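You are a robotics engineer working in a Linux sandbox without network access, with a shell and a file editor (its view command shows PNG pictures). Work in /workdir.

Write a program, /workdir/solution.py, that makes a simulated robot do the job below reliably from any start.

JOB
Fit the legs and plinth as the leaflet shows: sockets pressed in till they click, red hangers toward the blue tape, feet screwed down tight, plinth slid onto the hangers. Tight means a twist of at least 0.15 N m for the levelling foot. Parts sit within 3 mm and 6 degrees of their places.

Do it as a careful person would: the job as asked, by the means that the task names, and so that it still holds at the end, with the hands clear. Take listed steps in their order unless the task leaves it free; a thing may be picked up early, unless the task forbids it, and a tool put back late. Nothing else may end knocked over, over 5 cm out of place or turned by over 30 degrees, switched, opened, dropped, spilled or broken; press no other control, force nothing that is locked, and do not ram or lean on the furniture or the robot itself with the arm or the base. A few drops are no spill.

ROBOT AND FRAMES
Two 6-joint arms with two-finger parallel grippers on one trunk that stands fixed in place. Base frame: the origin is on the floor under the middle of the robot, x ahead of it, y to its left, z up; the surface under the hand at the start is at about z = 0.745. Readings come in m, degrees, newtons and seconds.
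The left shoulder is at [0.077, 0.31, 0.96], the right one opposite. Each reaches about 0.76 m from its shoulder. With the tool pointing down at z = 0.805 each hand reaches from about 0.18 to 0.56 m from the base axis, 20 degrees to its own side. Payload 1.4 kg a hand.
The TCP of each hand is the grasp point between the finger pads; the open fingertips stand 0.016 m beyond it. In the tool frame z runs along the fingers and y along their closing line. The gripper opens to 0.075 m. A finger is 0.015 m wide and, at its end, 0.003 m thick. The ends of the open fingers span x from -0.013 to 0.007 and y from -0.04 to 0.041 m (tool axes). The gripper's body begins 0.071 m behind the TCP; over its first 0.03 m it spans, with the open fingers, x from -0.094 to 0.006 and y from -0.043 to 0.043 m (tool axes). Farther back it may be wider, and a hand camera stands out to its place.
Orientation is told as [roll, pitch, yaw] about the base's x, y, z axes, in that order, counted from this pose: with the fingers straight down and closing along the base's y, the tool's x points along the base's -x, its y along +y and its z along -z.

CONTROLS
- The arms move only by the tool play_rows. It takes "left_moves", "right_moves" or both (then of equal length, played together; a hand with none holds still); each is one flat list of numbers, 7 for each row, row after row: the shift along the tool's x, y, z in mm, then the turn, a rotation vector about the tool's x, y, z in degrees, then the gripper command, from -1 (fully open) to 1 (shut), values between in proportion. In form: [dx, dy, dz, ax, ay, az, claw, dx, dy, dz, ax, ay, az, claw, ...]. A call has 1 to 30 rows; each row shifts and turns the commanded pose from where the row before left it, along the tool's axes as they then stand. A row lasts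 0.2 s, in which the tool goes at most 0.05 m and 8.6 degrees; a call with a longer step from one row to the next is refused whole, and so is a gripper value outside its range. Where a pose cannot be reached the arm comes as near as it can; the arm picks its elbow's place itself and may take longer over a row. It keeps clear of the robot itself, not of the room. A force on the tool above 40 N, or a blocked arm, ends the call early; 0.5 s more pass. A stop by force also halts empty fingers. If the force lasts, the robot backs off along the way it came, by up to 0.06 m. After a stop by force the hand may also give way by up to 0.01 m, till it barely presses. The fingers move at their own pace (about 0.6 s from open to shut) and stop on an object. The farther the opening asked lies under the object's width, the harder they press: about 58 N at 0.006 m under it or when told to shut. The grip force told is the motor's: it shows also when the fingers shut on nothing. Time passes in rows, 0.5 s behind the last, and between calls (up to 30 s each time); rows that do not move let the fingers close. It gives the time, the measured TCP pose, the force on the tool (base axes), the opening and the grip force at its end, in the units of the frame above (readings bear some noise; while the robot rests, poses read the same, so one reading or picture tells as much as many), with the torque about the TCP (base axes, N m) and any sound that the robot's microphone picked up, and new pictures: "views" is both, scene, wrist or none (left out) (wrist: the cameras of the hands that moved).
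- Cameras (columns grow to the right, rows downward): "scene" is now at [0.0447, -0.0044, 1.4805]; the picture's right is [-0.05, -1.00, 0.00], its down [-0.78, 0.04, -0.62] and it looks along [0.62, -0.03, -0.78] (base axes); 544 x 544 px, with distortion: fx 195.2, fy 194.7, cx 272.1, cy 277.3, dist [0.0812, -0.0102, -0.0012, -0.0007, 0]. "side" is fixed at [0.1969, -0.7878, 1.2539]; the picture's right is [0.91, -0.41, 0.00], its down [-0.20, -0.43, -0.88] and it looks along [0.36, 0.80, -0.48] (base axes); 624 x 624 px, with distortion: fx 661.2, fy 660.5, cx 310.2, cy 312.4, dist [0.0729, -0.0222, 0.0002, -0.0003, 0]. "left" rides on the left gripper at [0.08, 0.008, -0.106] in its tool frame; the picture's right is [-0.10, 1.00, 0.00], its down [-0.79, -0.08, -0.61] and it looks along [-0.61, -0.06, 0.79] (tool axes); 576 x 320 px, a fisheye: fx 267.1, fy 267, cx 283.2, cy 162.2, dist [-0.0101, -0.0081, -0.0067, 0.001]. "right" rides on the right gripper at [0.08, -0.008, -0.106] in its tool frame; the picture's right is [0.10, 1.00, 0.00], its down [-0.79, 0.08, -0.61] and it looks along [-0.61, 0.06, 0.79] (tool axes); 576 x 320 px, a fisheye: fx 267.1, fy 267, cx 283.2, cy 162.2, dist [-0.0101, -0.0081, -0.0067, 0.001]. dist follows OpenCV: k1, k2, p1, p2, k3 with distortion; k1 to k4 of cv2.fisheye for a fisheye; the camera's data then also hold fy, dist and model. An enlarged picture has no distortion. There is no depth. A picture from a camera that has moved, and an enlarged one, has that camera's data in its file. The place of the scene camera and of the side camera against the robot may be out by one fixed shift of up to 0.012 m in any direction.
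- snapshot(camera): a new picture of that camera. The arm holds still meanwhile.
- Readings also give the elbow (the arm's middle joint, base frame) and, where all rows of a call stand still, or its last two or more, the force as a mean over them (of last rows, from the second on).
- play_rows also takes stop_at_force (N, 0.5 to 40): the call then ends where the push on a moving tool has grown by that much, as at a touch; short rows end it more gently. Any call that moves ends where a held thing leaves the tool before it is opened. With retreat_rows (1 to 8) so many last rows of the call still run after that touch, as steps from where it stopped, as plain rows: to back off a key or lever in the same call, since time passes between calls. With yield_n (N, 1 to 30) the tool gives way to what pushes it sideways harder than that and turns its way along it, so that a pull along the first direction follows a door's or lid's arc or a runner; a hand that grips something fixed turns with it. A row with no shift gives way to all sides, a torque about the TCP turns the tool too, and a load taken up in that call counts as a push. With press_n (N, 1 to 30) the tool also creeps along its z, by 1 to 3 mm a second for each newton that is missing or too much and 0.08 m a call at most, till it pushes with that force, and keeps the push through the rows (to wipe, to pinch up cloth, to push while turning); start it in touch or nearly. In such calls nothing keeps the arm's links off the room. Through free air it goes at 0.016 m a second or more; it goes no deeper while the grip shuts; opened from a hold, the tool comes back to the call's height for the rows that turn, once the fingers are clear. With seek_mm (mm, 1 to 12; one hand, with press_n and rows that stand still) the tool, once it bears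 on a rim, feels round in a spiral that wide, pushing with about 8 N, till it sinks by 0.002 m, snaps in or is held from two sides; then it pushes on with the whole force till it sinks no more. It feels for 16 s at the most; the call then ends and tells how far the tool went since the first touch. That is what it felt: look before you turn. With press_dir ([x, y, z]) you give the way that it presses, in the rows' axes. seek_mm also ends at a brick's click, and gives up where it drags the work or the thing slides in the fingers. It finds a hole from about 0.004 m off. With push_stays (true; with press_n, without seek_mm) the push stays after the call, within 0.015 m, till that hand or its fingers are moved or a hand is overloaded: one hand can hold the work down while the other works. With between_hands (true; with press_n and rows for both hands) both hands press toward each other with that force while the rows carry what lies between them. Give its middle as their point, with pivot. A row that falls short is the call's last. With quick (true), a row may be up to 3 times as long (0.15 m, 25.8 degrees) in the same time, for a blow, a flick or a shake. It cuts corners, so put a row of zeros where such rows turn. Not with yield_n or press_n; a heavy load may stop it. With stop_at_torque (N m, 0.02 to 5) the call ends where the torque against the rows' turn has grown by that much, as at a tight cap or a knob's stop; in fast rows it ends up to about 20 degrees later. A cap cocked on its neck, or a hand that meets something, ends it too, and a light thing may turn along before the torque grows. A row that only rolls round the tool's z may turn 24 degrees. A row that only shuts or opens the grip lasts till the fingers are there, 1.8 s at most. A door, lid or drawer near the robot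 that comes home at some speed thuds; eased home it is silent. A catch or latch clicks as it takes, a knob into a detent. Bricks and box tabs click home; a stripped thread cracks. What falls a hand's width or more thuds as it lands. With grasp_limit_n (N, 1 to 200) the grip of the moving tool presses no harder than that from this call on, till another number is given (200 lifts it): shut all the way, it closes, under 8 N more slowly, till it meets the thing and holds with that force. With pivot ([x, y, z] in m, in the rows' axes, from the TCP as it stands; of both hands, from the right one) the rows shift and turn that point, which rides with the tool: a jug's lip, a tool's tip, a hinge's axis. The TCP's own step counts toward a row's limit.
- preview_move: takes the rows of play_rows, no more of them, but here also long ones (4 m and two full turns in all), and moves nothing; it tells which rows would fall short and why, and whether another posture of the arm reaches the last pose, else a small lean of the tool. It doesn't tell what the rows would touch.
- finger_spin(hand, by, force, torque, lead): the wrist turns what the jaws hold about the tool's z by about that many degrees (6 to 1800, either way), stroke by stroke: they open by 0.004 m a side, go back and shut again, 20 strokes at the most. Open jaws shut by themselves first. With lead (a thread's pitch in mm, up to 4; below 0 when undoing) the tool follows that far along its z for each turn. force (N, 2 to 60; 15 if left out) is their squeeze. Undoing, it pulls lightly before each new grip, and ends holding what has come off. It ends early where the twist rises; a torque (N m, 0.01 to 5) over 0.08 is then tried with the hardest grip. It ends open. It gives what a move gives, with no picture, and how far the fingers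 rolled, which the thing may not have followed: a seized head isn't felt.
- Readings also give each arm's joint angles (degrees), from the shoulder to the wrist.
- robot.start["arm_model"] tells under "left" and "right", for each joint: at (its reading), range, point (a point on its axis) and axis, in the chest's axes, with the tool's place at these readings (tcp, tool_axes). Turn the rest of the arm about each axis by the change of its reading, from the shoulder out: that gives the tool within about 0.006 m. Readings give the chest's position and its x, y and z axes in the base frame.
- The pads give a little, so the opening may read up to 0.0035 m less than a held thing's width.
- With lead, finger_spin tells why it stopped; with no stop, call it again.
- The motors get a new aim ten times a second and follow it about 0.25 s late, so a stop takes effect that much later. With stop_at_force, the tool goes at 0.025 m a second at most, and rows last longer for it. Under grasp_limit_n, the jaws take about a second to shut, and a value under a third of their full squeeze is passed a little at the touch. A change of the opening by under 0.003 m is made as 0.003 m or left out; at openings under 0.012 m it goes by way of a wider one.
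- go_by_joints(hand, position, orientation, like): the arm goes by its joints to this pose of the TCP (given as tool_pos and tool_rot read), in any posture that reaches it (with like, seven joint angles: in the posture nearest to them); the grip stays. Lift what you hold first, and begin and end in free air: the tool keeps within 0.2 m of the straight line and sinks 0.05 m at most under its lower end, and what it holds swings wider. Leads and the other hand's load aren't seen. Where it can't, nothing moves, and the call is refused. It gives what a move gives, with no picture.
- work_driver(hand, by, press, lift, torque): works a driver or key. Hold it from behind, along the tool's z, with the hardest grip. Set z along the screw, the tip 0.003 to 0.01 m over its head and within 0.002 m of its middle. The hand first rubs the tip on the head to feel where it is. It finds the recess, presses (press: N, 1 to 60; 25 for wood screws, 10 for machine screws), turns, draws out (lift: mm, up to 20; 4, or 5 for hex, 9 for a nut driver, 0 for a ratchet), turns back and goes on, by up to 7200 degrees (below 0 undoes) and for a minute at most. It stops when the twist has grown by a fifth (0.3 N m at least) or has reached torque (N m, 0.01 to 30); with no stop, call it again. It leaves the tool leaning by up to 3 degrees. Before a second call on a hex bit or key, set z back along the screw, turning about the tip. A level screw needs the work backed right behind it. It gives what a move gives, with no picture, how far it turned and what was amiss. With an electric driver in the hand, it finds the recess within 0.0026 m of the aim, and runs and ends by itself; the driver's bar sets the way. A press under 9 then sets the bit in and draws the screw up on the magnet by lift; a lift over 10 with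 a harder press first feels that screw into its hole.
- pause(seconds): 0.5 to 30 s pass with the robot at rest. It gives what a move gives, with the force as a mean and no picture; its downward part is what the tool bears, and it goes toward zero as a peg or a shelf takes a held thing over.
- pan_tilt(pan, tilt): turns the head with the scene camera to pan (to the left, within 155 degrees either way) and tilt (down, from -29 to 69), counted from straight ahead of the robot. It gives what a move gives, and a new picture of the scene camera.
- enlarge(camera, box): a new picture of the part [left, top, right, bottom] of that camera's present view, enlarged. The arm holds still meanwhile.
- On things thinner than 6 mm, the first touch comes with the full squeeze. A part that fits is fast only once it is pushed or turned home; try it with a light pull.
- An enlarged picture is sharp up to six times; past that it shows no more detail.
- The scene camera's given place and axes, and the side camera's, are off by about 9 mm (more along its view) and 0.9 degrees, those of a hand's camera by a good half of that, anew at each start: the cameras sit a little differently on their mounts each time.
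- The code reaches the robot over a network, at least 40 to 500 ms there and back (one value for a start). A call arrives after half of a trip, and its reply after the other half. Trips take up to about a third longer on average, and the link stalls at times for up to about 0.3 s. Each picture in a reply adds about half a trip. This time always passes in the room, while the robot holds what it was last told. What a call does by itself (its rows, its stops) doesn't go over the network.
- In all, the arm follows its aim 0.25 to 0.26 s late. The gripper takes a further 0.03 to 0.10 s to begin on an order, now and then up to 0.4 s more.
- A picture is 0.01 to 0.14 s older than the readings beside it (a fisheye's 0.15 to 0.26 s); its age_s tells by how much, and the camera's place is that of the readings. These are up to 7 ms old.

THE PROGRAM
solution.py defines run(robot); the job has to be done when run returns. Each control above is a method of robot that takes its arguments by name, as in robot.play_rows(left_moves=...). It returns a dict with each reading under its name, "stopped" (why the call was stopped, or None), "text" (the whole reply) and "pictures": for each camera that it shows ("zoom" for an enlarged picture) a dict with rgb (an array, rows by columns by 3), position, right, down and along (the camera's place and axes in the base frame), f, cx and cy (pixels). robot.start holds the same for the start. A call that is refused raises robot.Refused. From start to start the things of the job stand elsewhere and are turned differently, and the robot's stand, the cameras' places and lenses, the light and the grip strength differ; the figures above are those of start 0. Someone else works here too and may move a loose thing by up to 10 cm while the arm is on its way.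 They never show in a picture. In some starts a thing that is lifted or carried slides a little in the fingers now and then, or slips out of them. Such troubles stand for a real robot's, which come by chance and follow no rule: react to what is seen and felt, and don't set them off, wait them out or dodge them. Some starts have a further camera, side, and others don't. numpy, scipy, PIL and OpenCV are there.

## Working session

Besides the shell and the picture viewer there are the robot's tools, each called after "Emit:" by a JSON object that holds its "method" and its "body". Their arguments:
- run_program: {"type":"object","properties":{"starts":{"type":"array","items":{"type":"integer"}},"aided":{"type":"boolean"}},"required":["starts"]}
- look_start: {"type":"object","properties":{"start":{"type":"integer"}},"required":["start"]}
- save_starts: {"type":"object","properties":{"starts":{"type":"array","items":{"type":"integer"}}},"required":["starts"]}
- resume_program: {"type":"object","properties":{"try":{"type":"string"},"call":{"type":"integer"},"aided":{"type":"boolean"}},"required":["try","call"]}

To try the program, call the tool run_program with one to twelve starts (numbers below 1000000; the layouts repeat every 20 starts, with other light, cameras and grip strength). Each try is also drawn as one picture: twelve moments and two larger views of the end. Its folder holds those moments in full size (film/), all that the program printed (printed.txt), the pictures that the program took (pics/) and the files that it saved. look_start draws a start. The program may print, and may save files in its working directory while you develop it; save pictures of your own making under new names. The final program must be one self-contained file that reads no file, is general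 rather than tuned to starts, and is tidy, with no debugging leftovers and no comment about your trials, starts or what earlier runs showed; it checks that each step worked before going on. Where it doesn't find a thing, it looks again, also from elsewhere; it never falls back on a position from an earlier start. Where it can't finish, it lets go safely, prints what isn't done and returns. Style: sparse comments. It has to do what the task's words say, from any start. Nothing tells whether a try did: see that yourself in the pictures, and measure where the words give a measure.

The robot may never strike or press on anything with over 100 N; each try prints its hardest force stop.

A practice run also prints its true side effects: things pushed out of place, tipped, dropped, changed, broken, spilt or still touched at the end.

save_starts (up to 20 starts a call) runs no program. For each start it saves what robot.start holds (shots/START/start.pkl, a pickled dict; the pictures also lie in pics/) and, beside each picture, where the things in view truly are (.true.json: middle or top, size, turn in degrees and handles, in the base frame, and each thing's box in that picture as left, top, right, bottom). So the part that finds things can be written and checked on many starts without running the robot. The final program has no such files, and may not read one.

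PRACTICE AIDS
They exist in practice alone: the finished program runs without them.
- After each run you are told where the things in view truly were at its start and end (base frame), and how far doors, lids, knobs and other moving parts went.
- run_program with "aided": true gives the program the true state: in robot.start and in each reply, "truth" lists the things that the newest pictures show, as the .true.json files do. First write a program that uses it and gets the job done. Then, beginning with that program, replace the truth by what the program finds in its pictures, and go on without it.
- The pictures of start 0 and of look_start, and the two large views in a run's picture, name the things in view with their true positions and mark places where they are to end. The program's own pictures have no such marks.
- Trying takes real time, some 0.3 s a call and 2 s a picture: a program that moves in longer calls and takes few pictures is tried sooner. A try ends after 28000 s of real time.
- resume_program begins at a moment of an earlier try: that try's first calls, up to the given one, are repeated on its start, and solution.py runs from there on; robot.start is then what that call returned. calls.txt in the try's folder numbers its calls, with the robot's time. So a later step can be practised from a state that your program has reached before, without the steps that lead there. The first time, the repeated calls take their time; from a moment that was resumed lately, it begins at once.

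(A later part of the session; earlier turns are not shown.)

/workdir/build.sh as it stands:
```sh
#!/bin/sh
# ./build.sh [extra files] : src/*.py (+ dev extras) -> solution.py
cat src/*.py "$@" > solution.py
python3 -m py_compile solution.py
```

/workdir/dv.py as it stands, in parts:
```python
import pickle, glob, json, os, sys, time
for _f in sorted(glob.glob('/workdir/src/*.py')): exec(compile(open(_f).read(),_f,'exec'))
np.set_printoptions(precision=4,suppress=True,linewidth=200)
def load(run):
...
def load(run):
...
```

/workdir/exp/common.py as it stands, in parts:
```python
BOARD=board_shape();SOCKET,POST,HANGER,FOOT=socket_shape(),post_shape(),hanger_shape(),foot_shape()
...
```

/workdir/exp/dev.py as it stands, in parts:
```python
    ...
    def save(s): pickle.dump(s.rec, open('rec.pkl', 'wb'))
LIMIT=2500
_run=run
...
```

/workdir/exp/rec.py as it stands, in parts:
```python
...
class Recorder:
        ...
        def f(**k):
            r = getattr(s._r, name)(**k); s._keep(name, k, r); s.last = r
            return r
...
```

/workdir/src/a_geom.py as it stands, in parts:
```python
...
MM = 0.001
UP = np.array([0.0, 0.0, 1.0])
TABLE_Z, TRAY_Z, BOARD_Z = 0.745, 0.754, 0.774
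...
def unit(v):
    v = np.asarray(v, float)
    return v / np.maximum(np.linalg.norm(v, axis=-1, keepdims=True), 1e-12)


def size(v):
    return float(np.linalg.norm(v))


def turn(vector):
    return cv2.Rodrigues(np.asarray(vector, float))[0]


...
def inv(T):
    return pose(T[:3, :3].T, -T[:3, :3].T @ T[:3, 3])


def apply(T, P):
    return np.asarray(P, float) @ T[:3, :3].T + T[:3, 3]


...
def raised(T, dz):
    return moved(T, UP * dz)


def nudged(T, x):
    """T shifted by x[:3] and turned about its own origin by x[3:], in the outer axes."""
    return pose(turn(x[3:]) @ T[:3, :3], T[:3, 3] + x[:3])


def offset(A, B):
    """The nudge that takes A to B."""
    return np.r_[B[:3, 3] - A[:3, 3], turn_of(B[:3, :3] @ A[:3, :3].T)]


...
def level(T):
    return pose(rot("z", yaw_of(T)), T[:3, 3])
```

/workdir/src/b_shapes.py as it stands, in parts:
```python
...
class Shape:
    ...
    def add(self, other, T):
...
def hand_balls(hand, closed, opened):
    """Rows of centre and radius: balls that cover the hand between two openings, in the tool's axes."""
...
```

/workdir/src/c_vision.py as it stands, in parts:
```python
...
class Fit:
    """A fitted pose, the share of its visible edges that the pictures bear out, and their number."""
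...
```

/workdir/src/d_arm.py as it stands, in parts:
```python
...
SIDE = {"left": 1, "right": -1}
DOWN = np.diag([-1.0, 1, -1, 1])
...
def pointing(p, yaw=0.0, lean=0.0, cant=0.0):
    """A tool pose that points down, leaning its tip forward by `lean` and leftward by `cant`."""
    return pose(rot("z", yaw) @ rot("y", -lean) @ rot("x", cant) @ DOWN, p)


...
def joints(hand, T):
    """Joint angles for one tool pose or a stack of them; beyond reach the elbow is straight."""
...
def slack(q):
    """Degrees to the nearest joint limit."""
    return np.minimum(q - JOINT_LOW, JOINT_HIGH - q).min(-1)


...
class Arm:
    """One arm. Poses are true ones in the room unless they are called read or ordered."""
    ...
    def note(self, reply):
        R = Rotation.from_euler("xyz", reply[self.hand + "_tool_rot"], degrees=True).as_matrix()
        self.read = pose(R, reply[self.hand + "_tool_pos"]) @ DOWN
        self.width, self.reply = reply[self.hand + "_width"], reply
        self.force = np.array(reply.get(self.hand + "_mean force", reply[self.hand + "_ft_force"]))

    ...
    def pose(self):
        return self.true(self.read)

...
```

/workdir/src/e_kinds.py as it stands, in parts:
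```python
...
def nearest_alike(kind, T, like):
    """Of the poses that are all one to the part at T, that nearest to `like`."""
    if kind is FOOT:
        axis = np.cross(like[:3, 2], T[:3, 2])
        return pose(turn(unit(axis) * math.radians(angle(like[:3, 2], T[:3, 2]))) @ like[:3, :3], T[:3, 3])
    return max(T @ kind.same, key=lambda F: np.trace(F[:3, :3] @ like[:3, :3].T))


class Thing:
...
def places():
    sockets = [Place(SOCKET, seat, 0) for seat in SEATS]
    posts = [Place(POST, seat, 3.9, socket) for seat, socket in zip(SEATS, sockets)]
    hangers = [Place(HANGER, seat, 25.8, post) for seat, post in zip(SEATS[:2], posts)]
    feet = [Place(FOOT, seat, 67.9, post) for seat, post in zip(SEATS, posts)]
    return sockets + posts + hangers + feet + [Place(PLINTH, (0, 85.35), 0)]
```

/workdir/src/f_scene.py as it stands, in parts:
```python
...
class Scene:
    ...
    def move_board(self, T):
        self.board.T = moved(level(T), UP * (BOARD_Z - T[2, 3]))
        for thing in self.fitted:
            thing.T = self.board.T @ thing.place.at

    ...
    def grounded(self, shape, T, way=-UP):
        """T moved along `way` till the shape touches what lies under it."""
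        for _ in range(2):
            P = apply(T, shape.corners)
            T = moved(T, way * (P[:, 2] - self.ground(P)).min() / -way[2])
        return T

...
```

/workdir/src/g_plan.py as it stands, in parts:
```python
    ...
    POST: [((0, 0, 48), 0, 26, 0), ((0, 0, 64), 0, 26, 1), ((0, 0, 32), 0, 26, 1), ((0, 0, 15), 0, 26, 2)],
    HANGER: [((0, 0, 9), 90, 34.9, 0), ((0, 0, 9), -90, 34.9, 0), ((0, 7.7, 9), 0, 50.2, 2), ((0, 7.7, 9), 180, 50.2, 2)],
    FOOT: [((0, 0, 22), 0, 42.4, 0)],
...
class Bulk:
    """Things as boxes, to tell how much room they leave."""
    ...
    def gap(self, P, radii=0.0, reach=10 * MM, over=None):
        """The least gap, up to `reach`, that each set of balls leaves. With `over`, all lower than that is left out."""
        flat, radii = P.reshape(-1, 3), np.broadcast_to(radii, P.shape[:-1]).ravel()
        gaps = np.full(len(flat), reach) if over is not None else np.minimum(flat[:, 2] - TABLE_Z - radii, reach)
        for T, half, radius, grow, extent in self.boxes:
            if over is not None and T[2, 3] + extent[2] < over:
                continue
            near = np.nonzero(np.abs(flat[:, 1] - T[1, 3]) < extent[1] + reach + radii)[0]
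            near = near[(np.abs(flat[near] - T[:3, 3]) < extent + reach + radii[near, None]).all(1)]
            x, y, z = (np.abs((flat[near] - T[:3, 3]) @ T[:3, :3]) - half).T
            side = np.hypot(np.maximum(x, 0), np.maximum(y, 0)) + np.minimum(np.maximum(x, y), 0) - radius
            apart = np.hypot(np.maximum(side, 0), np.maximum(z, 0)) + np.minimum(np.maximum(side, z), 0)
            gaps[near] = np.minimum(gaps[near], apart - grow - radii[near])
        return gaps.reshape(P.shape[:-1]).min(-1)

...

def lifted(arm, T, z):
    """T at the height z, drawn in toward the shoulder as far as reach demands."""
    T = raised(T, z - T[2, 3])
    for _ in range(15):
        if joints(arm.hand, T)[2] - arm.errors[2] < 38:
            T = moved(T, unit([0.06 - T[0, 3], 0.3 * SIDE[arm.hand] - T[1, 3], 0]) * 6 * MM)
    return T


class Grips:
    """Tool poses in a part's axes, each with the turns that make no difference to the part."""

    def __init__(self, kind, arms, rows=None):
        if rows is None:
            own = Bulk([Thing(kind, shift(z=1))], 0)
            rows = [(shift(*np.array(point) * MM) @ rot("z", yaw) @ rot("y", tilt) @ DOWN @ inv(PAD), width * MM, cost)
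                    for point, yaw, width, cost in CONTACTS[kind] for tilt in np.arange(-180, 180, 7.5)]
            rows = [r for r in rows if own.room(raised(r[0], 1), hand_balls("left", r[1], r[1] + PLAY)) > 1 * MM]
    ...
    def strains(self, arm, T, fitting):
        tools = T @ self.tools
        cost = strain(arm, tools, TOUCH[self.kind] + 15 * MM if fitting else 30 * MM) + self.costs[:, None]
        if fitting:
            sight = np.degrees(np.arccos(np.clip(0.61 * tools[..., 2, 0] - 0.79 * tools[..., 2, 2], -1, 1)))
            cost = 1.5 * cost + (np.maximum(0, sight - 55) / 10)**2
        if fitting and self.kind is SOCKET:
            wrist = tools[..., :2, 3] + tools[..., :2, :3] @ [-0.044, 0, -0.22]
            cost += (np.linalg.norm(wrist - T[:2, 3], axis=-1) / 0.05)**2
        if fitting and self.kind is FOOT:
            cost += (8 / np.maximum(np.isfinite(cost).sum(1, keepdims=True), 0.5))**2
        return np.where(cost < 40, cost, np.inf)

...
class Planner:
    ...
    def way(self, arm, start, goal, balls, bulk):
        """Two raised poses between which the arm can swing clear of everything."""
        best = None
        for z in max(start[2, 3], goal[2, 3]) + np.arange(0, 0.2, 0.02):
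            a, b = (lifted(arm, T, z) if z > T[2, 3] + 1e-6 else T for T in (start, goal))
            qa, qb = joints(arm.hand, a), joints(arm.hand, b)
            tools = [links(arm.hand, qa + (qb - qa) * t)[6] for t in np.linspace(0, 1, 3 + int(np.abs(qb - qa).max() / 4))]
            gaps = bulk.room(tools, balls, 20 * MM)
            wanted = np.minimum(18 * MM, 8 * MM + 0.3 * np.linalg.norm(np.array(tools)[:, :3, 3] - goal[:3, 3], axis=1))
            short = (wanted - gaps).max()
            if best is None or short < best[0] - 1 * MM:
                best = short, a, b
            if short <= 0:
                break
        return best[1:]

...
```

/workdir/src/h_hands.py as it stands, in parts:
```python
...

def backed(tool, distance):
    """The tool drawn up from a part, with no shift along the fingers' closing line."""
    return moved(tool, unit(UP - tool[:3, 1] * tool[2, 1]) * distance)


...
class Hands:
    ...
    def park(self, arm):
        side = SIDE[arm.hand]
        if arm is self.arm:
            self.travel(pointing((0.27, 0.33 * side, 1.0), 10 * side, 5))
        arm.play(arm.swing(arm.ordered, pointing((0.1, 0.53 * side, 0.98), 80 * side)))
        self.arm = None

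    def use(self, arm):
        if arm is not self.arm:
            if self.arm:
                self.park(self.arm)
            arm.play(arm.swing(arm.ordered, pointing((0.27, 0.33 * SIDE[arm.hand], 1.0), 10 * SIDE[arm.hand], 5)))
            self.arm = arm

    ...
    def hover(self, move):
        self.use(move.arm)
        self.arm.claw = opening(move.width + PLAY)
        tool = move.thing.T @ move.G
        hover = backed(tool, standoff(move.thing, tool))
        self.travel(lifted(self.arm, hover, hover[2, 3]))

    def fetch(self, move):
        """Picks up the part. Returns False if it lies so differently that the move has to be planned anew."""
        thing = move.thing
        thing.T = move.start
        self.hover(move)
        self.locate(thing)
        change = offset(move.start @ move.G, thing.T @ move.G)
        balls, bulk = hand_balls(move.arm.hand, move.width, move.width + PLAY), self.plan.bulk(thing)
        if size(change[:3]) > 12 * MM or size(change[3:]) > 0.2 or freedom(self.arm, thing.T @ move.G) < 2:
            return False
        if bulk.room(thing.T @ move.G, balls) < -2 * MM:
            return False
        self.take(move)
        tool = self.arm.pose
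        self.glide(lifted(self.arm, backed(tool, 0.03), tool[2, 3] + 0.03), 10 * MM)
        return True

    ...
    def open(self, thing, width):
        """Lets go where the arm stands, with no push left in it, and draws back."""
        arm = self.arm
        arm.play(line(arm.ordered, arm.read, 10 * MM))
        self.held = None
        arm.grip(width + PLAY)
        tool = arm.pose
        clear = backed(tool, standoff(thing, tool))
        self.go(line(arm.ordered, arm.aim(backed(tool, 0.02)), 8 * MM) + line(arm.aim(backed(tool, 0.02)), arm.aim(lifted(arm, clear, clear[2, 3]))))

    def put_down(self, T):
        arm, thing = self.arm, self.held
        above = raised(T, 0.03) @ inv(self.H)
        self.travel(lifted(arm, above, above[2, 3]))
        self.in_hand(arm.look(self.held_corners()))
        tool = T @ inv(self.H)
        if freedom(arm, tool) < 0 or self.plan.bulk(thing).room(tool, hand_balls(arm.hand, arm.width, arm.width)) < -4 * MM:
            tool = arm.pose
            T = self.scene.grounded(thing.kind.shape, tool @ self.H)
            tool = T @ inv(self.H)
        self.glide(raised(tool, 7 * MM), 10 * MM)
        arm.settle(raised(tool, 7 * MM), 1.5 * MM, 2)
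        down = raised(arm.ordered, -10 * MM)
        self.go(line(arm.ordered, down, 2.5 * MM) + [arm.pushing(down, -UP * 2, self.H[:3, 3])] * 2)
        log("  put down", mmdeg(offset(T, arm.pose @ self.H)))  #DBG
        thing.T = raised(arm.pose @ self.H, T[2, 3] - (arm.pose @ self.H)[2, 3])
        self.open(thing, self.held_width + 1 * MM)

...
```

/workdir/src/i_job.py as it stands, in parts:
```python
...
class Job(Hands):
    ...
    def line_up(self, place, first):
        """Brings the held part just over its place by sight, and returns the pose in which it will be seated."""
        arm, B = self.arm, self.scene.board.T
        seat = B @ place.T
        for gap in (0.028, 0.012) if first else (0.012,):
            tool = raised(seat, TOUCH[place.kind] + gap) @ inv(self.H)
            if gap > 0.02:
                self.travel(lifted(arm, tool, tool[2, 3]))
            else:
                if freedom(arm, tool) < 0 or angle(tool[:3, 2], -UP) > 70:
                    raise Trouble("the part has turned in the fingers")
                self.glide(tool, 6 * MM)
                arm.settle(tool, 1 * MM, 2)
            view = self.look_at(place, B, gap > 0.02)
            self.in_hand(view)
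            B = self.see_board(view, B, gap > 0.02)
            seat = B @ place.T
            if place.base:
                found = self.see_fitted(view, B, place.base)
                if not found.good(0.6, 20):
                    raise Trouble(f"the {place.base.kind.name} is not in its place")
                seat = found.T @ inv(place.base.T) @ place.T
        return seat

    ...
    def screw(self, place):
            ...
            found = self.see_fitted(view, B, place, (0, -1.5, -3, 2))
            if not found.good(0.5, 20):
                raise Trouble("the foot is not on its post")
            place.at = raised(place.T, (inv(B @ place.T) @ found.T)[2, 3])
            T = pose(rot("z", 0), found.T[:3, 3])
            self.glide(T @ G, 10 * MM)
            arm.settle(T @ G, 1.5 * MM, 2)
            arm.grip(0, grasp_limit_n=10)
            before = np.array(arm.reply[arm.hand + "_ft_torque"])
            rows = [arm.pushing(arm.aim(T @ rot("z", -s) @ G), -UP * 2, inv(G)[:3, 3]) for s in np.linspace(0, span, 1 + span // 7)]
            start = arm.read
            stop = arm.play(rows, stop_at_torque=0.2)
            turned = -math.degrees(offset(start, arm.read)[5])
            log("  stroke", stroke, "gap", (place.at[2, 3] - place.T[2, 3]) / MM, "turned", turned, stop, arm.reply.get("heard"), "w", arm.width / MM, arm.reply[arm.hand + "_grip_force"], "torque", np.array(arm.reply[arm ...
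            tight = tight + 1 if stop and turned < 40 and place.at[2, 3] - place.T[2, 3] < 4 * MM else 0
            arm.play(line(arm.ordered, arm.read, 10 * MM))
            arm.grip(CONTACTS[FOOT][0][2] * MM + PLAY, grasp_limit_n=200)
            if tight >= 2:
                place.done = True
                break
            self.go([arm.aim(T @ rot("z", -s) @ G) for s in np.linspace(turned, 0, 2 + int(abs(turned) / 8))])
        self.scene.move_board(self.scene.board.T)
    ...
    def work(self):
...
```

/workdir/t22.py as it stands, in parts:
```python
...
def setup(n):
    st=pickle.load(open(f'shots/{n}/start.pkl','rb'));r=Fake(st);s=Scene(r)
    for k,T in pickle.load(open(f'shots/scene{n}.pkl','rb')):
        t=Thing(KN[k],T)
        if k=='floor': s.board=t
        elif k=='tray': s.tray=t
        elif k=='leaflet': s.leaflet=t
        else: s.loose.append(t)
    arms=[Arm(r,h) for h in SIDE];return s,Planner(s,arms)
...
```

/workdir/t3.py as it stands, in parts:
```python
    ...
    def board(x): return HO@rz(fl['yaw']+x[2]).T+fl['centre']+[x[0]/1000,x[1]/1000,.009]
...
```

```bash
cd /workdir && cat > mock.py <<'E'
import sys,glob,pickle,time,traceback,os
for _f in sorted(glob.glob('/workdir/src/*.py')): exec(compile(open(_f).read(),_f,'exec'))
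np.set_printoptions(precision=2,suppress=True,linewidth=200)
VERB=os.environ.get('V');OUT=[]
def log(*a):
    if VERB: print(*a)
    if a[0]=='MOVE': OUT.append(f"{a[1][0].upper()}{a[2][:2]}{'' if a[4] else '~'}{a[3]:.0f}")
    if a[0] in('TROUBLE','DRAG','HIT','REACH'): OUT.append(' '.join(map(str,a)))
def dbg(*a,**k): pass
def dbg_scene(*a): pass
def mmdeg(x): return x*np.r_[[1000]*3,[57.3]*3]
KN={k.name:k for k in PARTS+(BOARD,TRAY,LEAFLET)}
class Mock:
    def __init__(s,n):
        s.start=pickle.load(open(f'shots/{n}/start.pkl','rb'));s.things=[Thing(KN[k],T) for k,T in pickle.load(open(f'shots/scene{n}.pkl','rb'))]
        s.board=[t for t in s.things if t.kind is BOARD][0];s.cmd={h:Arm(s,h).read for h in SIDE};s.T=dict(s.cmd);s.w={h:.075 for h in SIDE};s.held={};s.on={};s.clock=0;s.calls=0;s.pics=0;s.hits=set();s.P=places()
    def reply(s,**k):
        r=dict(stopped=None,text='');s.calls+=1
        for h in SIDE:
            r.update({h+'_tool_pos':s.T[h][:3,3],h+'_tool_rot':Rotation.from_matrix((s.T[h]@DOWN)[:3,:3]).as_euler('xyz',degrees=True),h+'_width':s.w[h],h+'_ft_force':[0,0,0],h+'_ft_torque':[0,0,0],h+'_grip_force':0})
        r.update(k);return r
    def enlarge(s,camera,box):
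        s.pics+=1;return s.reply(pictures={'zoom':dict(rgb=np.zeros((8,8,3)),f=1,cx=4,cy=4)})
    def seat(s,t):
        for p in s.P:
            T=s.board.T@p.T
            if p.kind is t.kind and size((t.T-T)[:2,3])<.012 and t.T[2,2]>.9: return T
    def play_rows(s,stop_at_torque=None,grasp_limit_n=None,**k):
        (key,rows),=k.items();h=key[:-6];rows=np.reshape(rows,(-1,7));extra={};s.clock+=.7+.2*len(rows)
        assert 1<=len(rows)<=30 and np.linalg.norm(rows[:,:3],axis=1).max()<=50 and np.linalg.norm(rows[:,3:6],axis=1).max()<=8.6
        for r in rows:
            old=s.T[h];s.cmd[h]=s.cmd[h]@pose(turn(np.radians(r[3:6])),r[:3]*MM);T=s.cmd[h];w=.0375*(1-r[6])
            q=joints(h,T)
            if slack(q)<-1 and ('R',s.calls) not in s.hits: s.hits.add(('R',s.calls));log('REACH',np.round(q))
            if h in s.held and w>s.w[h]:
                t=s.held.pop(h)[0];S=s.seat(t)
                if S is not None:
                    if t not in s.on: t.T=raised(S,.0105 if t.kind is FOOT else 0)
                    s.on[t]=inv(s.board.T)@t.T
            if h in s.held:
                t,H=s.held[h]
                if t in s.on and t.kind is FOOT:
                    gap=t.T[2,3]-s.seat(t)[2,3]+offset(old,T)[5]/6.28*.003
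                    t.T=raised(t.T,max(gap,0)-(t.T[2,3]-s.seat(t)[2,3]))
                    if gap<0: s.cmd[h]=old;extra['stopped']='torque';break
                elif t in s.on:
                    B=T@H@inv(s.on[t]);s.board.T=pose(level(B),[*B[:2,3],BOARD_Z])
                    for u in s.on: u.T=s.board.T@s.on[u]
                else:
                    t.T=T@H;S=s.seat(t);z=(S[2,3] if S is not None else JOB.scene.grounded(t.kind.shape,t.T)[2,3])-t.T[2,3]
                    if z>0: T=raised(T,z);t.T=T@H
                    if z>.02 and t.kind is SOCKET: extra['heard']='snap'
            else:
                s.w[h]=w
                if w<.001:
                    c=(T@PAD)[:3,3];t=min([t for t in s.things if t.kind in PARTS],key=lambda t:Bulk([t],0).gap(c[None],reach=1,over=0))
                    G=inv(t.T)@T;s.w[h]=.016 if t.kind is PLINTH else .0424 if t.kind is FOOT else .026 if t.kind is POST else (.0502 if abs(G[1,1])>.7 else .0349) if t.kind is HANGER else (.0345 if (G@PAD)[2,3]>.006 else .05);s.held[h]=(t,inv(T)@t.T)
            s.T[h]=T
            b=hand_balls(h,s.w[h],s.w[h]);b[:,3]=np.maximum(0,b[:,3]-.004);mine=s.held.get(h,[None])[0]
            for t in s.things:
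                if t is not mine and size(t.middle-T[:3,3])<.45:
                    P=apply(T,b[:,:3]);g=Bulk([t],0).gap(P,b[:,3],over=0)
                    if mine and mine not in s.on and s.seat(mine) is None and t.kind not in(TRAY,BOARD): g=min(g,Bulk([t],0).gap(apply(mine.T,mine.kind.shape.points[::4]),over=0))
                    if g<-.001 and (s.calls,t) not in s.hits: s.hits.add((s.calls,t));log('HIT',t.kind.name,f'{g*1000:.0f}',[f.name for f in traceback.extract_stack()][-5:-3])
        return s.reply(**extra)
def search(shape,guesses,*a,**k):
    if not hasattr(shape,'corners'): return Fit(np.eye(4),1,99)
    c=[t for t in R.things if t.kind.shape is shape] or [R.board];t=min(c,key=lambda t:size((t.T-guesses[0])[:3,3]))
    return Fit(nearest_alike(t.kind,t.T,guesses[0]),1,99)
def right_way_round(kind,T,*a): return T
def survey(s):
    s.loose=[Thing(t.kind,t.T) for t in R.things if t.kind in PARTS and t not in R.on]
    s.tray,s.leaflet=[[Thing(t.kind,t.T) for t in R.things if t.kind is k][0] for k in(TRAY,LEAFLET)];s.board=s.board or Thing(BOARD,R.board.T);s.move_board(R.board.T);R.pics+=8
Scene.survey=survey
Arm.pushing=lambda s,order,force,at=None,twist=None: raised(order,force[2]*.0012)
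Arm.learn=lambda *a:None
for n in map(int,sys.argv[1:]):
    R=Mock(n);OUT.clear();t0=time.time()
    if os.environ.get('PRE'): exec(os.environ['PRE'])
    try: JOB=Job(R);JOB.work()
    except Exception: OUT.append(traceback.format_exc())
    print(n,f'{time.time()-t0:.0f}s sim {R.clock:.0f} calls {R.calls} pics {R.pics} done {sum(p.done for p in JOB.scene.places)}:',' '.join(OUT),flush=True)
E
python3 mock.py 0
```

```text
0 4s sim 376 calls 208 pics 160 done 0: REACH [-34.  38.  47.  90.  17. -66.] REACH [-34.  42.  42.  91.   0.  -4.] REACH [ 33.  37.  47.  90. -17.  65.] REACH [33. 42. 41. 92. -0.  3.] Lso5 TROUBLE the socket is not in the fingers Lso5 TROUBLE the socket is not in the fingers Lso5 TROUBLE the socket is not in the fingers Lso5 TROUBLE the socket is not in the fingers Lso5 TROUBLE the socket is not in the fingers Lso5 TROUBLE the socket is not in the fingers Lso5 TROUBLE the socket is not in the fingers Lso5 TROUBLE the socket is not in the fingers Lso5 TROUBLE the socket is not in the fingers Lso5 TROUBLE the socket is not in the fingers Lso5 TROUBLE the socket is not in the fingers Lso5 TROUBLE the socket is not in the fingers Lso5 TROUBLE the socket is not in the fingers Lso5 TROUBLE the socket is not in the fingers
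```

```bash
cd /workdir && python3 - <<'E'
s=open('src/g_plan.py').read()
a=s.index('def lifted(');b=s.index('class Grips:')
s=s[:a]+'''def lifted(arm, T, z=None):
    """T at the height z, drawn in and leaned as far as the elbow and the wrist demand."""
    T = T if z is None else raised(T, z - T[2, 3])
    for _ in range(15):
        q = joints(arm.hand, T) - arm.errors[:6]
        inward = unit([0.06 - T[0, 3], 0.3 * SIDE[arm.hand] - T[1, 3], 0])
        T = nudged(T, np.r_[inward * 6 * MM * (q[2] < 36), np.cross(UP, inward) * 0.03 * (q[3] > 84)])
    return T


'''+s[b:]
s=s.replace("np.full(len(flat), reach)","np.full(len(flat), float(reach))")
s=s.replace("for z in max(start[2, 3], goal[2, 3]) + np.arange(0, 0.2, 0.02):","for z in np.arange(min(start[2, 3], goal[2, 3]), 1.06, 0.02):")
open('src/g_plan.py','w').write(s)
s=open('src/h_hands.py').read()
s=s.replace("lifted(self.arm, hover, hover[2, 3])","lifted(self.arm, hover)").replace("lifted(arm, clear, clear[2, 3])","lifted(arm, clear)").replace("lifted(arm, above, above[2, 3])","lifted(arm, above)").replace("lifted(self.arm, backed(tool, 0.03), tool[2, 3] + 0.03)","lifted(self.arm, backed(tool, 0.03))")
s=s.replace("pointing((0.27, 0.33 * side, 1.0), 10 * side, 5)","ready(arm)").replace("pointing((0.27, 0.33 * SIDE[arm.hand], 1.0), 10 * SIDE[arm.hand], 5)","ready(arm)")
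s=s.replace('''def backed(''','''def ready(arm):
    return pointing((0.27, 0.33 * SIDE[arm.hand], 0.98), 10 * SIDE[arm.hand], 8)


def backed(''')
open('src/h_hands.py','w').write(s)
s=open('src/i_job.py').read()
s=s.replace("lifted(arm, tool, tool[2, 3])","lifted(arm, tool)")
open('src/i_job.py','w').write(s)
E
python3 mock.py 0 6
```

```text
0 18s sim 1373 calls 745 pics 156 done 15: Lso5 Lso1 DRAG right [-80.  20.   0.   0.   0.   0.] Lso~14 Rso1 Lso14 Lpo1 Lpo10 Lpo0 Lpo2 Rha~17 Lha7 Rha7 Rfo~9 Lfo2 Rfo2 Rfo4 Rfo4 Rpl15
6 40s sim 442 calls 238 pics 184 done 9: Lso0 Lso0 Lso4 Lso3 Lpo0 Rpo3 Lpo0 Lpo0 Rha~16 Lha6 TROUBLE no hanger can be brought to its place TROUBLE no hanger can be brought to its place TROUBLE no hanger can be brought to its place TROUBLE no hanger can be brought to its place TROUBLE no hanger can be brought to its place TROUBLE no hanger can be brought to its place TROUBLE no hanger can be brought to its place TROUBLE no hanger can be brought to its place TROUBLE no hanger can be brought to its place TROUBLE no hanger can be brought to its place TROUBLE no hanger can be brought to its place TROUBLE no hanger can be brought to its place TROUBLE no hanger can be brought to its place TROUBLE no hanger can be brought to its place
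```

```bash
cd /workdir && sed -i 's/HANGER: \[((0, 0, 9), 90, 34.9, 0), ((0, 0, 9), -90, 34.9, 0), ((0, 7.7, 9), 0, 50.2, 2), ((0, 7.7, 9), 180, 50.2, 2)\]/HANGER: [((0, 0, 12), 90, 34.9, 0), ((0, 0, 12), -90, 34.9, 0), ((0, 7.7, 12), 0, 50.2, 2), ((0, 7.7, 12), 180, 50.2, 2)]/; s/cost = 1.5 \* cost + (np.maximum(0, sight - 55) \/ 10)\*\*2/cost = 2 * cost + (np.maximum(0, sight - 55) \/ 8)**2/' src/g_plan.py && (python3 mock.py 0 1 2 3 4 5 6 7 8 9 >/tmp/p1 2>&1 & python3 mock.py 10 11 12 13 14 15 16 17 18 19 > /tmp/p2 2>&1; wait); cat /tmp/p1 /tmp/p2 | sed -E 's/(TROUBLE[^T]*)\1+/\1.../g' | cut -c1-520
```

```text
0 19s sim 1446 calls 780 pics 160 done 15: Lso6 Lso1 DRAG right [-80.  20.   0.   0.   0.   0.] Lso~14 Rso1 Lso~14 Lso1 Lpo1 Lpo~9 Rpo1 Lpo0 Lpo2 Rha~11 Lha3 Rha3 Rfo~10 Lfo2 Rfo2 Rfo5 Rfo4 Rpl20
1 24s sim 1548 calls 833 pics 168 done 15: Lso1 Lso~10 Rso1 Rha~1 DRAG right [-80.   0.   0.   0.   0.   0.] Lso4 Lso~12 Rso1 Lpo~9 Rpo1 Lpo4 Lpo8 Lpo~40 Lpo~17 Lpo0 Rha3 Rha~21 Lha7 Rfo2 Rfo~13 Lfo6 Rfo1 Rfo~13 Lfo1 Rpl32
2 20s sim 1364 calls 733 pics 154 done 15: Lso0 Lso10 Rha~1 DRAG right [-80. -20.   0.   0.   0.  10.] Lso0 Lso~11 Rso1 Rpo2 Lpo1 Lpo8 Lpo0 Rha7 Rha~11 Lha3 Rfo1 Rfo4 Rfo3 Rfo5 Rpl8
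3 17s sim 1325 calls 710 pics 144 done 15: Lso0 Lso0 Lso1 Lso~13 Rso1 Rpo0 Lpo0 Lpo1 Lpo0 Rha10 Rha~14 Lha2 Rfo2 Rfo~10 Lfo2 Rfo0 Rfo2 Rpl18
4 17s sim 1372 calls 748 pics 149 done 15: Lso1 Lso1 Lso5 Lso7 Lpo3 Lpo8 Lpo2 Lpo1 Rha~19 Lha10 Lha1 Rfo~11 Lfo4 Rfo4 Rfo5 Rfo1 Rpl~15 Lpl8
5 23s sim 1458 calls 778 pics 161 done 15: Lso1 Lso1 Lpo~0 Lfo~2 DRAG left [-80.  40.   0.   0.   0.   0.] Lso1 Lso5 Lpo2 Lpo0 Lpo0 Lpo~26 Lpo13 Lha9 Rha~13 Lha2 Lfo4 Lfo4 Rfo2 Rfo~14 Lfo0 Rpl~15 Lpl8
6 17s sim 1386 calls 749 pics 149 done 15: Lso0 Lso0 Lso5 Lso3 Lpo0 Rpo4 Lpo0 Lpo0 Rha~11 Lha3 Rha8 Rfo~8 Lfo1 Rfo6 Rfo12 Rfo1 Rpl~19 Lpl~12 Lpl5
7 17s sim 1337 calls 719 pics 145 done 15: Lso1 Lso1 Lso1 Lso1 Lpo1 Lpo0 Lpo0 Lpo~24 Lpo0 Lha4 Rha~10 Lha1 Rfo4 Lfo8 Rfo1 Lfo22 Rpl~13 Lpl6
8 24s sim 1422 calls 768 pics 160 done 15: Lso1 Lso4 Lpo~0 Rfo~0 Rfo~0 DRAG right [-80. -40.   0.   0.   0.   0.] Lso2 Lso~9 Rso1 Lpo~8 Rpo0 Lpo1 Lpo4 Lpo2 Rha1 Rha4 Rfo0 Rfo3 REACH [ 40.  57.  37.  89. -15. 102.] Rfo0 Rfo~12 Lfo3 Rpl1
9 16s sim 1325 calls 715 pics 145 done 15: Lso0 Lso1 Lso11 Lso3 Lpo0 Lpo2 Lpo0 Lpo~23 Lpo0 Lha2 Rha~17 Lha5 Lfo2 Lfo4 Rfo11 Rfo1 Rpl~11 Lpl4
10 21s sim 1430 calls 761 pics 158 done 15: Lso0 Lso2 Rfo~0 Rha~1 Rfo~2 DRAG right [-80. -40.   0.   0.   0.   0.] Lso1 Lso12 Lpo~7 Rpo0 Lpo0 Lpo2 Lpo0 Rha1 Rha~10 Lha2 Rfo0 Rfo4 Rfo0 Rfo1 Rpl2
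11 9s sim 385 calls 226 pics 189 done 7: Lso0 Lso2 Lfo~0 DRAG right [-80.  20.   0.   0.   0.   0.] Lso1 Lso4 Lpo4 Lpo0 Lpo~25 HIT leaflet -2 ['fetch', 'take'] Lpo~16 Lpo0 TROUBLE no post can be brought to its place ...TROUBLE no post can be brought to its place
12 22s sim 1440 calls 775 pics 160 done 15: Lso1 Lso0 Lpo~0 Rpo~0 DRAG right [-80.  40.   0.   0.   0.   0.] Lso2 Lso1 Lpo0 Rpo1 Lpo0 Lpo0 Rha~10 Lha2 Rha~11 Rha3 Rfo~8 Lfo0 Rfo2 Rfo5 Rfo2 Rpl~23 Lpl14
13 19s sim 1372 calls 733 pics 155 done 15: Lso0 Lso1 Lpo~0 DRAG left [-80. -20.   0.   0.   0. -10.] Lso8 Lso~14 Lso1 Lpo0 Lpo3 Lpo0 Lpo0 Rha~10 Lha2 Rha10 Lfo4 Rfo2 Rfo9 Rfo7 Rpl15
14 24s sim 1474 calls 810 pics 167 done 15: Rso1 Lso~10 Rso1 Rfo~0 Rha~1 Rfo~2 DRAG right [-80. -40.   0.   0.   0.   0.] Lso11 Lso~10 Rso1 Rpo11 Lpo11 Lpo~13 Rpo0 Lpo~17 Rpo0 Rha2 Rha~12 Rha4 Rfo0 Rfo2 Rfo0 Rfo9 Rpl~14 Rpl2
15 16s sim 1300 calls 695 pics 141 done 15: Lso0 Lso0 Lso1 Lso~12 Lso1 Lpo0 Lpo1 Lpo0 Lpo0 Rha6 Rha10 Lfo6 Rfo3 Rfo2 Rfo3 Rpl0
16 20s sim 1340 calls 721 pics 147 done 15: Lso0 Lso0 Lso6 Lso1 Lpo0 Lpo9 Lpo~18 Lpo0 Lpo~28 Lpo~17 Lpo0 Lha5 Rha4 Lfo1 Rfo2 Rfo4 Rfo~14 Rfo3 Rpl16
17 18s sim 1384 calls 735 pics 154 done 15: Lso0 Lso0 Lso1 Lha~0 DRAG right [-60.   0.   0.   0.   0.   0.] Lso~12 Rso1 Lpo3 Lpo0 Lpo0 Lpo~17 Lpo0 Rha11 Lha2 Rfo2 Lfo12 Rfo4 Rfo7 Rpl19
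18 22s sim 1406 calls 757 pics 158 done 15: Lso1 Lso0 Rpo~0 Rfo~0 Rha~3 DRAG right [-80. -40.   0.   0.   0.   0.] Lso~8 Rso1 Lso2 Lpo0 Rpo0 Lpo0 Lpo3 Rha6 Rha~9 Rha1 Rfo4 REACH [ 45.  63.  26.  89. -22.  85.] Rfo0 Rfo1 Rfo1 Rpl2
19 18s sim 1386 calls 740 pics 148 done 15: Lso0 Lso0 Lso0 Lso~29 Lso~20 Rso1 Lpo8 Lpo0 Lpo0 Lpo0 Rha2 Rha~10 Lha2 Rfo2 Rfo~8 Lfo1 Rfo0 Rfo~12 Lfo0 Rpl12
```

```bash
cd /workdir && cat >> exp/dev.py <<'E'
STATES={}
def state_of(job):
    s=job.scene
    return dict(arms=[(a.errors,a.mount,a.ordered,a.claw,{k:(v if k!='rgb' else np.zeros(v.shape,np.uint8)[:,:,:0]) for k,v in a.lens.items()}) for a in job.arms],arm=job.arms.index(job.arm) if job.arm else None,
      fix=s.fix,board=s.board.T,tray=s.tray.T,leaflet=s.leaflet.T,loose=[(t.kind.name,t.T) for t in s.loose],places=[(bool(p.thing),p.at,p.done) for p in s.places])
_step=Job.step
def _logged_step(job,place,begun):
    n=len(CUR['r'].rec)-1;STATES[n]=state_of(job);pickle.dump(STATES,open('states.pkl','wb'))
    log('STEP',place.kind.name,job.scene.places.index(place))
    return _step(job,place,begun)
Job.step=_logged_step
E
sed -i 's/^LIMIT=2500/LIMIT=1700/' exp/dev.py
./build.sh exp/dev.py
```

```text
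(no output)
```

Emit:
{"method": "run_program", "body": {"starts": [6,3,15,2,19,0]}}

```text
start 6: the program ran to its end; ended at 1071 s after 476 calls; force stops 0; side effects: none; picture: runs/014_start6/film.png
truly, at the start (base frame, m): upturned unit floor middle [0.456, 0.079, 0.765], turned -91.0 degrees; square leg post middle [0.519, 0.409, 0.793], turned -2.0 degrees; square leg post middle [0.307, 0.121, 0.793], turned -178.0 degrees; square leg post middle [0.389, 0.351, 0.793], turned -37.0 degrees; square leg post middle [0.341, 0.316, 0.793], turned 16.0 degrees; plinth hanger middle [0.407, -0.14, 0.762], turned -150.0 degrees; plinth hanger middle [0.377, -0.21, 0.762], turned -94.0 degrees; short plinth middle [0.435, -0.302, 0.798], turned 179.0 degrees; knock in leg socket middle [0.459, 0.467, 0.772], turned 39.0 degrees; knock in leg socket middle [0.283, 0.218, 0.768], turned 81.0 degrees; knock in leg socket middle [0.295, 0.449, 0.772], turned -61.0 degrees; knock in leg socket middle [0.552, 0.464, 0.772], turned -100.0 degrees; levelling foot middle [0.571, -0.136, 0.769], turned 34.0 degrees; levelling foot middle [0.537, -0.203, 0.769], turned -91.0 degrees; levelling foot middle [0.484, -0.138, 0.769], turned -80.0 degrees; levelling foot middle [0.475, -0.249, 0.768], turned -105.0 degrees
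truly, at the end (base frame, m): upturned unit floor middle [0.456, 0.078, 0.765], turned -91.0 degrees; square leg post middle [0.519, 0.409, 0.793], turned -2.0 degrees; square leg post middle [0.307, 0.121, 0.793], turned -178.0 degrees; square leg post middle [0.389, 0.351, 0.793], turned -37.0 degrees; square leg post middle [0.341, 0.316, 0.793], turned 16.0 degrees; plinth hanger middle [0.407, -0.14, 0.762], turned -150.0 degrees; plinth hanger middle [0.377, -0.21, 0.762], turned -94.0 degrees; short plinth middle [0.435, -0.302, 0.798], turned 179.0 degrees; knock in leg socket middle [0.35, -0.074, 0.781], turned 125.0 degrees; knock in leg socket middle [0.283, 0.218, 0.768], turned 81.0 degrees; knock in leg socket middle [0.334, 0.548, 0.763], turned -86.0 degrees; knock in leg socket middle [0.552, 0.464, 0.772], turned -100.0 degrees; levelling foot middle [0.571, -0.136, 0.769], turned 34.0 degrees; levelling foot middle [0.537, -0.203, 0.769], turned -91.0 degrees; levelling foot middle [0.484, -0.138, 0.769], turned -80.0 degrees; levelling foot middle [0.475, -0.249, 0.768], turned -105.0 degrees

start 3: the program ran to its end; ended at 360 s after 257 calls; force stops 0; side effects: legset clip0 on the floor; picture: runs/014_start3/film.png
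truly, at the start (base frame, m): upturned unit floor middle [0.408, 0.012, 0.765], turned -90.0 degrees; square leg post middle [0.45, 0.293, 0.793], turned 175.0 degrees; square leg post middle [0.272, 0.409, 0.793], turned -164.0 degrees; square leg post middle [0.264, 0.225, 0.793], turned -134.0 degrees; square leg post middle [0.243, 0.017, 0.793], turned 135.0 degrees; plinth hanger middle [0.236, -0.301, 0.761], turned -116.0 degrees; plinth hanger middle [0.345, -0.258, 0.762], turned 157.0 degrees; short plinth middle [0.431, -0.337, 0.798], turned 6.0 degrees; knock in leg socket middle [0.552, 0.386, 0.768], turned 136.0 degrees; knock in leg socket middle [0.366, 0.349, 0.772], turned 25.0 degrees; knock in leg socket middle [0.454, 0.392, 0.772], turned -93.0 degrees; knock in leg socket middle [0.281, 0.333, 0.772], turned 164.0 degrees; levelling foot middle [0.543, -0.162, 0.768], turned -170.0 degrees; levelling foot middle [0.496, -0.267, 0.769], turned -90.0 degrees; levelling foot middle [0.348, -0.168, 0.768], turned 14.0 degrees; levelling foot middle [0.416, -0.268, 0.769], turned -90.0 degrees
truly, at the end (base frame, m): upturned unit floor middle [0.441, -0.23, 0.79], turned -86.0 degrees; square leg post middle [0.45, 0.293, 0.793], turned 175.0 degrees; square leg post middle [0.272, 0.409, 0.793], turned -164.0 degrees; square leg post middle [0.264, 0.225, 0.793], turned -134.0 degrees; square leg post middle [0.243, 0.017, 0.793], turned 135.0 degrees; plinth hanger middle [0.355, -0.439, 0.008], turned -61.0 degrees; plinth hanger middle [0.352, -0.267, 0.762], turned 150.0 degrees; short plinth middle [0.43, -0.369, 0.778], turned -6.0 degrees; knock in leg socket middle [0.552, 0.386, 0.768], turned 136.0 degrees; knock in leg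 socket middle [0.366, 0.349, 0.772], turned 25.0 degrees; knock in leg socket middle [0.312, -0.469, 0.763], turned -89.0 degrees; knock in leg socket middle [0.382, 0.489, 0.763], turned -90.0 degrees; levelling foot middle [0.535, -0.236, 0.769], turned -166.0 degrees; levelling foot middle [0.496, -0.267, 0.769], turned -90.0 degrees; levelling foot middle [0.271, -0.361, 0.769], turned -122.0 degrees; levelling foot middle [0.416, -0.267, 0.771], turned -89.0 degrees

start 15: the program ran to its end; ended at 284 s after 151 calls; force stops 0; side effects: legset socket1 is still touched; picture: runs/014_start15/film.png
truly, at the start (base frame, m): upturned unit floor middle [0.348, 0.073, 0.765], turned 180.0 degrees; square leg post middle [0.546, 0.268, 0.793], turned -172.0 degrees; square leg post middle [0.37, 0.291, 0.793], turned -106.0 degrees; square leg post middle [0.26, 0.425, 0.793], turned -20.0 degrees; square leg post middle [0.492, 0.223, 0.795], turned -59.0 degrees; plinth hanger middle [0.324, -0.079, 0.762], turned 92.0 degrees; plinth hanger middle [0.254, -0.181, 0.762], turned -24.0 degrees; short plinth middle [0.401, -0.278, 0.798], turned 180.0 degrees; knock in leg socket middle [0.568, 0.458, 0.768], turned 25.0 degrees; knock in leg socket middle [0.372, 0.371, 0.772], turned 89.0 degrees; knock in leg socket middle [0.383, 0.468, 0.772], turned -64.0 degrees; knock in leg socket middle [0.247, 0.24, 0.768], turned -152.0 degrees; levelling foot middle [0.535, -0.102, 0.769], turned 25.0 degrees; levelling foot middle [0.553, -0.216, 0.768], turned -94.0 degrees; levelling foot middle [0.422, -0.097, 0.769], turned -90.0 degrees; levelling foot middle [0.39, -0.191, 0.769], turned -79.0 degrees
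truly, at the end (base frame, m): upturned unit floor middle [0.341, 0.083, 0.765], turned 176.0 degrees; square leg post middle [0.546, 0.268, 0.793], turned -172.0 degrees; square leg post middle [0.37, 0.291, 0.793], turned -106.0 degrees; square leg post middle [0.258, 0.426, 0.793], turned -11.0 degrees; square leg post middle [0.492, 0.223, 0.795], turned -59.0 degrees; plinth hanger middle [0.324, -0.079, 0.762], turned 92.0 degrees; plinth hanger middle [0.254, -0.181, 0.762], turned -24.0 degrees; short plinth middle [0.401, -0.278, 0.798], turned 180.0 degrees; knock in leg socket middle [0.568, 0.458, 0.768], turned 25.0 degrees; knock in leg socket middle [0.267, 0.605, 0.806], turned -179.0 degrees; knock in leg socket middle [0.253, 0.038, 0.782], turned -94.0 degrees; knock in leg socket middle [0.248, 0.244, 0.768], turned -154.0 degrees; levelling foot middle [0.535, -0.102, 0.769], turned 25.0 degrees; levelling foot middle [0.553, -0.216, 0.768], turned -94.0 degrees; levelling foot middle [0.422, -0.097, 0.769], turned -90.0 degrees; levelling foot middle [0.39, -0.191, 0.769], turned -79.0 degrees

start 2: the program ran to its end; ended at 1701 s after 1156 calls; force stops 0; side effects: none; picture: runs/014_start2/film.png
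truly, at the start (base frame, m): upturned unit floor middle [0.509, -0.059, 0.765], turned -90.0 degrees; square leg post middle [0.421, 0.161, 0.793], turned -97.0 degrees; square leg post middle [0.442, 0.252, 0.793], turned 167.0 degrees; square leg post middle [0.343, 0.291, 0.793], turned -47.0 degrees; square leg post middle [0.353, 0.118, 0.793], turned 20.0 degrees; plinth hanger middle [0.342, -0.201, 0.762], turned -65.0 degrees; plinth hanger middle [0.43, -0.383, 0.762], turned 79.0 degrees; short plinth middle [0.495, -0.439, 0.798], turned -180.0 degrees; knock in leg socket middle [0.51, 0.312, 0.772], turned -79.0 degrees; knock in leg socket middle [0.532, 0.232, 0.773], turned -129.0 degrees; knock in leg socket middle [0.367, 0.375, 0.768], turned 2.0 degrees; knock in leg socket middle [0.624, 0.328, 0.772], turned -30.0 degrees; levelling foot middle [0.622, -0.277, 0.769], turned -173.0 degrees; levelling foot middle [0.607, -0.365, 0.769], turned 127.0 degrees; levelling foot middle [0.451, -0.263, 0.768], turned -179.0 degrees; levelling foot middle [0.515, -0.339, 0.769], turned -90.0 degrees
truly, at the end (base frame, m): upturned unit floor middle [0.441, -0.1, 0.765], turned -89.0 degrees; square leg post middle [0.495, -0.184, 0.817], turned -89.0 degrees; square leg post middle [0.365, -0.016, 0.817], turned 1.0 degrees; square leg post middle [0.366, -0.187, 0.818], turned 92.0 degrees; square leg post middle [0.492, -0.015, 0.817], turned 1.0 degrees; plinth hanger middle [0.368, -0.54, 0.753], turned 151.0 degrees; plinth hanger middle [0.43, -0.383, 0.762], turned 79.0 degrees; short plinth middle [0.495, -0.44, 0.798], turned -180.0 degrees; knock in leg socket middle [0.365, -0.016, 0.782], turned -179.0 degrees; knock in leg socket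 middle [0.495, -0.184, 0.782], turned 91.0 degrees; knock in leg socket middle [0.367, -0.186, 0.783], turned -89.0 degrees; knock in leg socket middle [0.492, -0.014, 0.782], turned 1.0 degrees; levelling foot middle [0.623, -0.278, 0.769], turned -173.0 degrees; levelling foot middle [0.607, -0.366, 0.769], turned 126.0 degrees; levelling foot middle [0.371, -0.328, 0.768], turned -180.0 degrees; levelling foot middle [0.515, -0.339, 0.769], turned -90.0 degrees

start 19: the program ran to its end; ended at 1201 s after 764 calls; force stops 0; side effects: none; picture: runs/014_start19/film.png
truly, at the start (base frame, m): upturned unit floor middle [0.407, 0.015, 0.765], turned -90.0 degrees; square leg post middle [0.464, 0.425, 0.793], turned 164.0 degrees; square leg post middle [0.525, 0.413, 0.793], turned 169.0 degrees; square leg post middle [0.379, 0.402, 0.793], turned -96.0 degrees; square leg post middle [0.437, 0.382, 0.793], turned -171.0 degrees; plinth hanger middle [0.318, -0.164, 0.762], turned -131.0 degrees; plinth hanger middle [0.327, -0.251, 0.762], turned 94.0 degrees; short plinth middle [0.395, -0.366, 0.798], turned -180.0 degrees; knock in leg socket middle [0.547, 0.278, 0.768], turned 119.0 degrees; knock in leg socket middle [0.47, 0.196, 0.772], turned -19.0 degrees; knock in leg socket middle [0.253, 0.383, 0.772], turned -51.0 degrees; knock in leg socket middle [0.365, 0.195, 0.772], turned 112.0 degrees; levelling foot middle [0.479, -0.144, 0.768], turned 156.0 degrees; levelling foot middle [0.533, -0.264, 0.768], turned -99.0 degrees; levelling foot middle [0.414, -0.185, 0.769], turned -90.0 degrees; levelling foot middle [0.42, -0.296, 0.769], turned 36.0 degrees
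truly, at the end (base frame, m): upturned unit floor middle [0.461, 0.048, 0.765], turned -58.0 degrees; square leg post middle [0.464, 0.426, 0.793], turned 164.0 degrees; square leg post middle [0.525, 0.415, 0.793], turned 169.0 degrees; square leg post middle [0.379, 0.404, 0.793], turned -96.0 degrees; square leg post middle [0.437, 0.384, 0.793], turned -171.0 degrees; plinth hanger middle [0.318, -0.162, 0.762], turned -131.0 degrees; plinth hanger middle [0.327, -0.249, 0.762], turned 94.0 degrees; short plinth middle [0.396, -0.364, 0.798], turned -179.0 degrees; knock in leg socket middle [0.546, 0.278, 0.768], turned 118.0 degrees; knock in leg socket middle [0.299, 0.489, 0.763], turned -177.0 degrees; knock in leg socket middle [0.352, 0.08, 0.782], turned -58.0 degrees; knock in leg socket middle [0.329, 0.196, 0.772], turned -179.0 degrees; levelling foot middle [0.479, -0.144, 0.768], turned 156.0 degrees; levelling foot middle [0.533, -0.262, 0.768], turned -99.0 degrees; levelling foot middle [0.414, -0.183, 0.769], turned -89.0 degrees; levelling foot middle [0.42, -0.295, 0.769], turned 36.0 degrees

start 0: the program ran to its end; ended at 1217 s after 794 calls; force stops 0; side effects: legset foot1 is still touched; picture: runs/014_start0/film.png
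truly, at the start (base frame, m): upturned unit floor middle [0.517, -0.01, 0.765], turned -94.0 degrees; square leg post middle [0.562, 0.248, 0.793], turned -9.0 degrees; square leg post middle [0.431, 0.195, 0.793], turned 44.0 degrees; square leg post middle [0.526, 0.348, 0.793], turned 71.0 degrees; square leg post middle [0.356, 0.234, 0.793], turned -1.0 degrees; plinth hanger middle [0.383, -0.244, 0.762], turned -170.0 degrees; plinth hanger middle [0.453, -0.301, 0.762], turned -27.0 degrees; short plinth middle [0.497, -0.404, 0.798], turned 179.0 degrees; knock in leg socket middle [0.352, 0.385, 0.768], turned 53.0 degrees; knock in leg socket middle [0.645, 0.336, 0.772], turned -64.0 degrees; knock in leg socket middle [0.428, 0.286, 0.772], turned -30.0 degrees; knock in leg socket middle [0.642, 0.256, 0.772], turned -154.0 degrees; levelling foot middle [0.599, -0.224, 0.769], turned -91.0 degrees; levelling foot middle [0.357, -0.317, 0.768], turned 0.0 degrees; levelling foot middle [0.519, -0.223, 0.769], turned -91.0 degrees; levelling foot middle [0.518, -0.303, 0.769], turned -91.0 degrees
truly, at the end (base frame, m): upturned unit floor middle [0.438, 0.031, 0.765], turned -93.0 degrees; square leg post middle [0.358, -0.05, 0.817], turned -93.0 degrees; square leg post middle [0.485, -0.057, 0.817], turned 87.0 degrees; square leg post middle [0.369, 0.119, 0.817], turned -3.0 degrees; square leg post middle [0.429, 0.223, 0.795], turned -75.0 degrees; plinth hanger middle [0.436, 0.213, 0.765], turned -164.0 degrees; plinth hanger middle [0.493, -0.058, 0.808], turned -93.0 degrees; short plinth middle [0.497, -0.404, 0.798], turned 179.0 degrees; knock in leg socket middle [0.369, 0.12, 0.782], turned -3.0 degrees; knock in leg socket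 middle [0.495, 0.112, 0.782], turned 87.0 degrees; knock in leg socket middle [0.359, -0.05, 0.782], turned -3.0 degrees; knock in leg socket middle [0.485, -0.057, 0.782], turned 177.0 degrees; levelling foot middle [0.599, -0.224, 0.769], turned -91.0 degrees; levelling foot middle [0.421, 0.229, 0.844], turned 29.0 degrees; levelling foot middle [0.519, -0.223, 0.769], turned -91.0 degrees; levelling foot middle [0.518, -0.303, 0.769], turned -91.0 degrees
```

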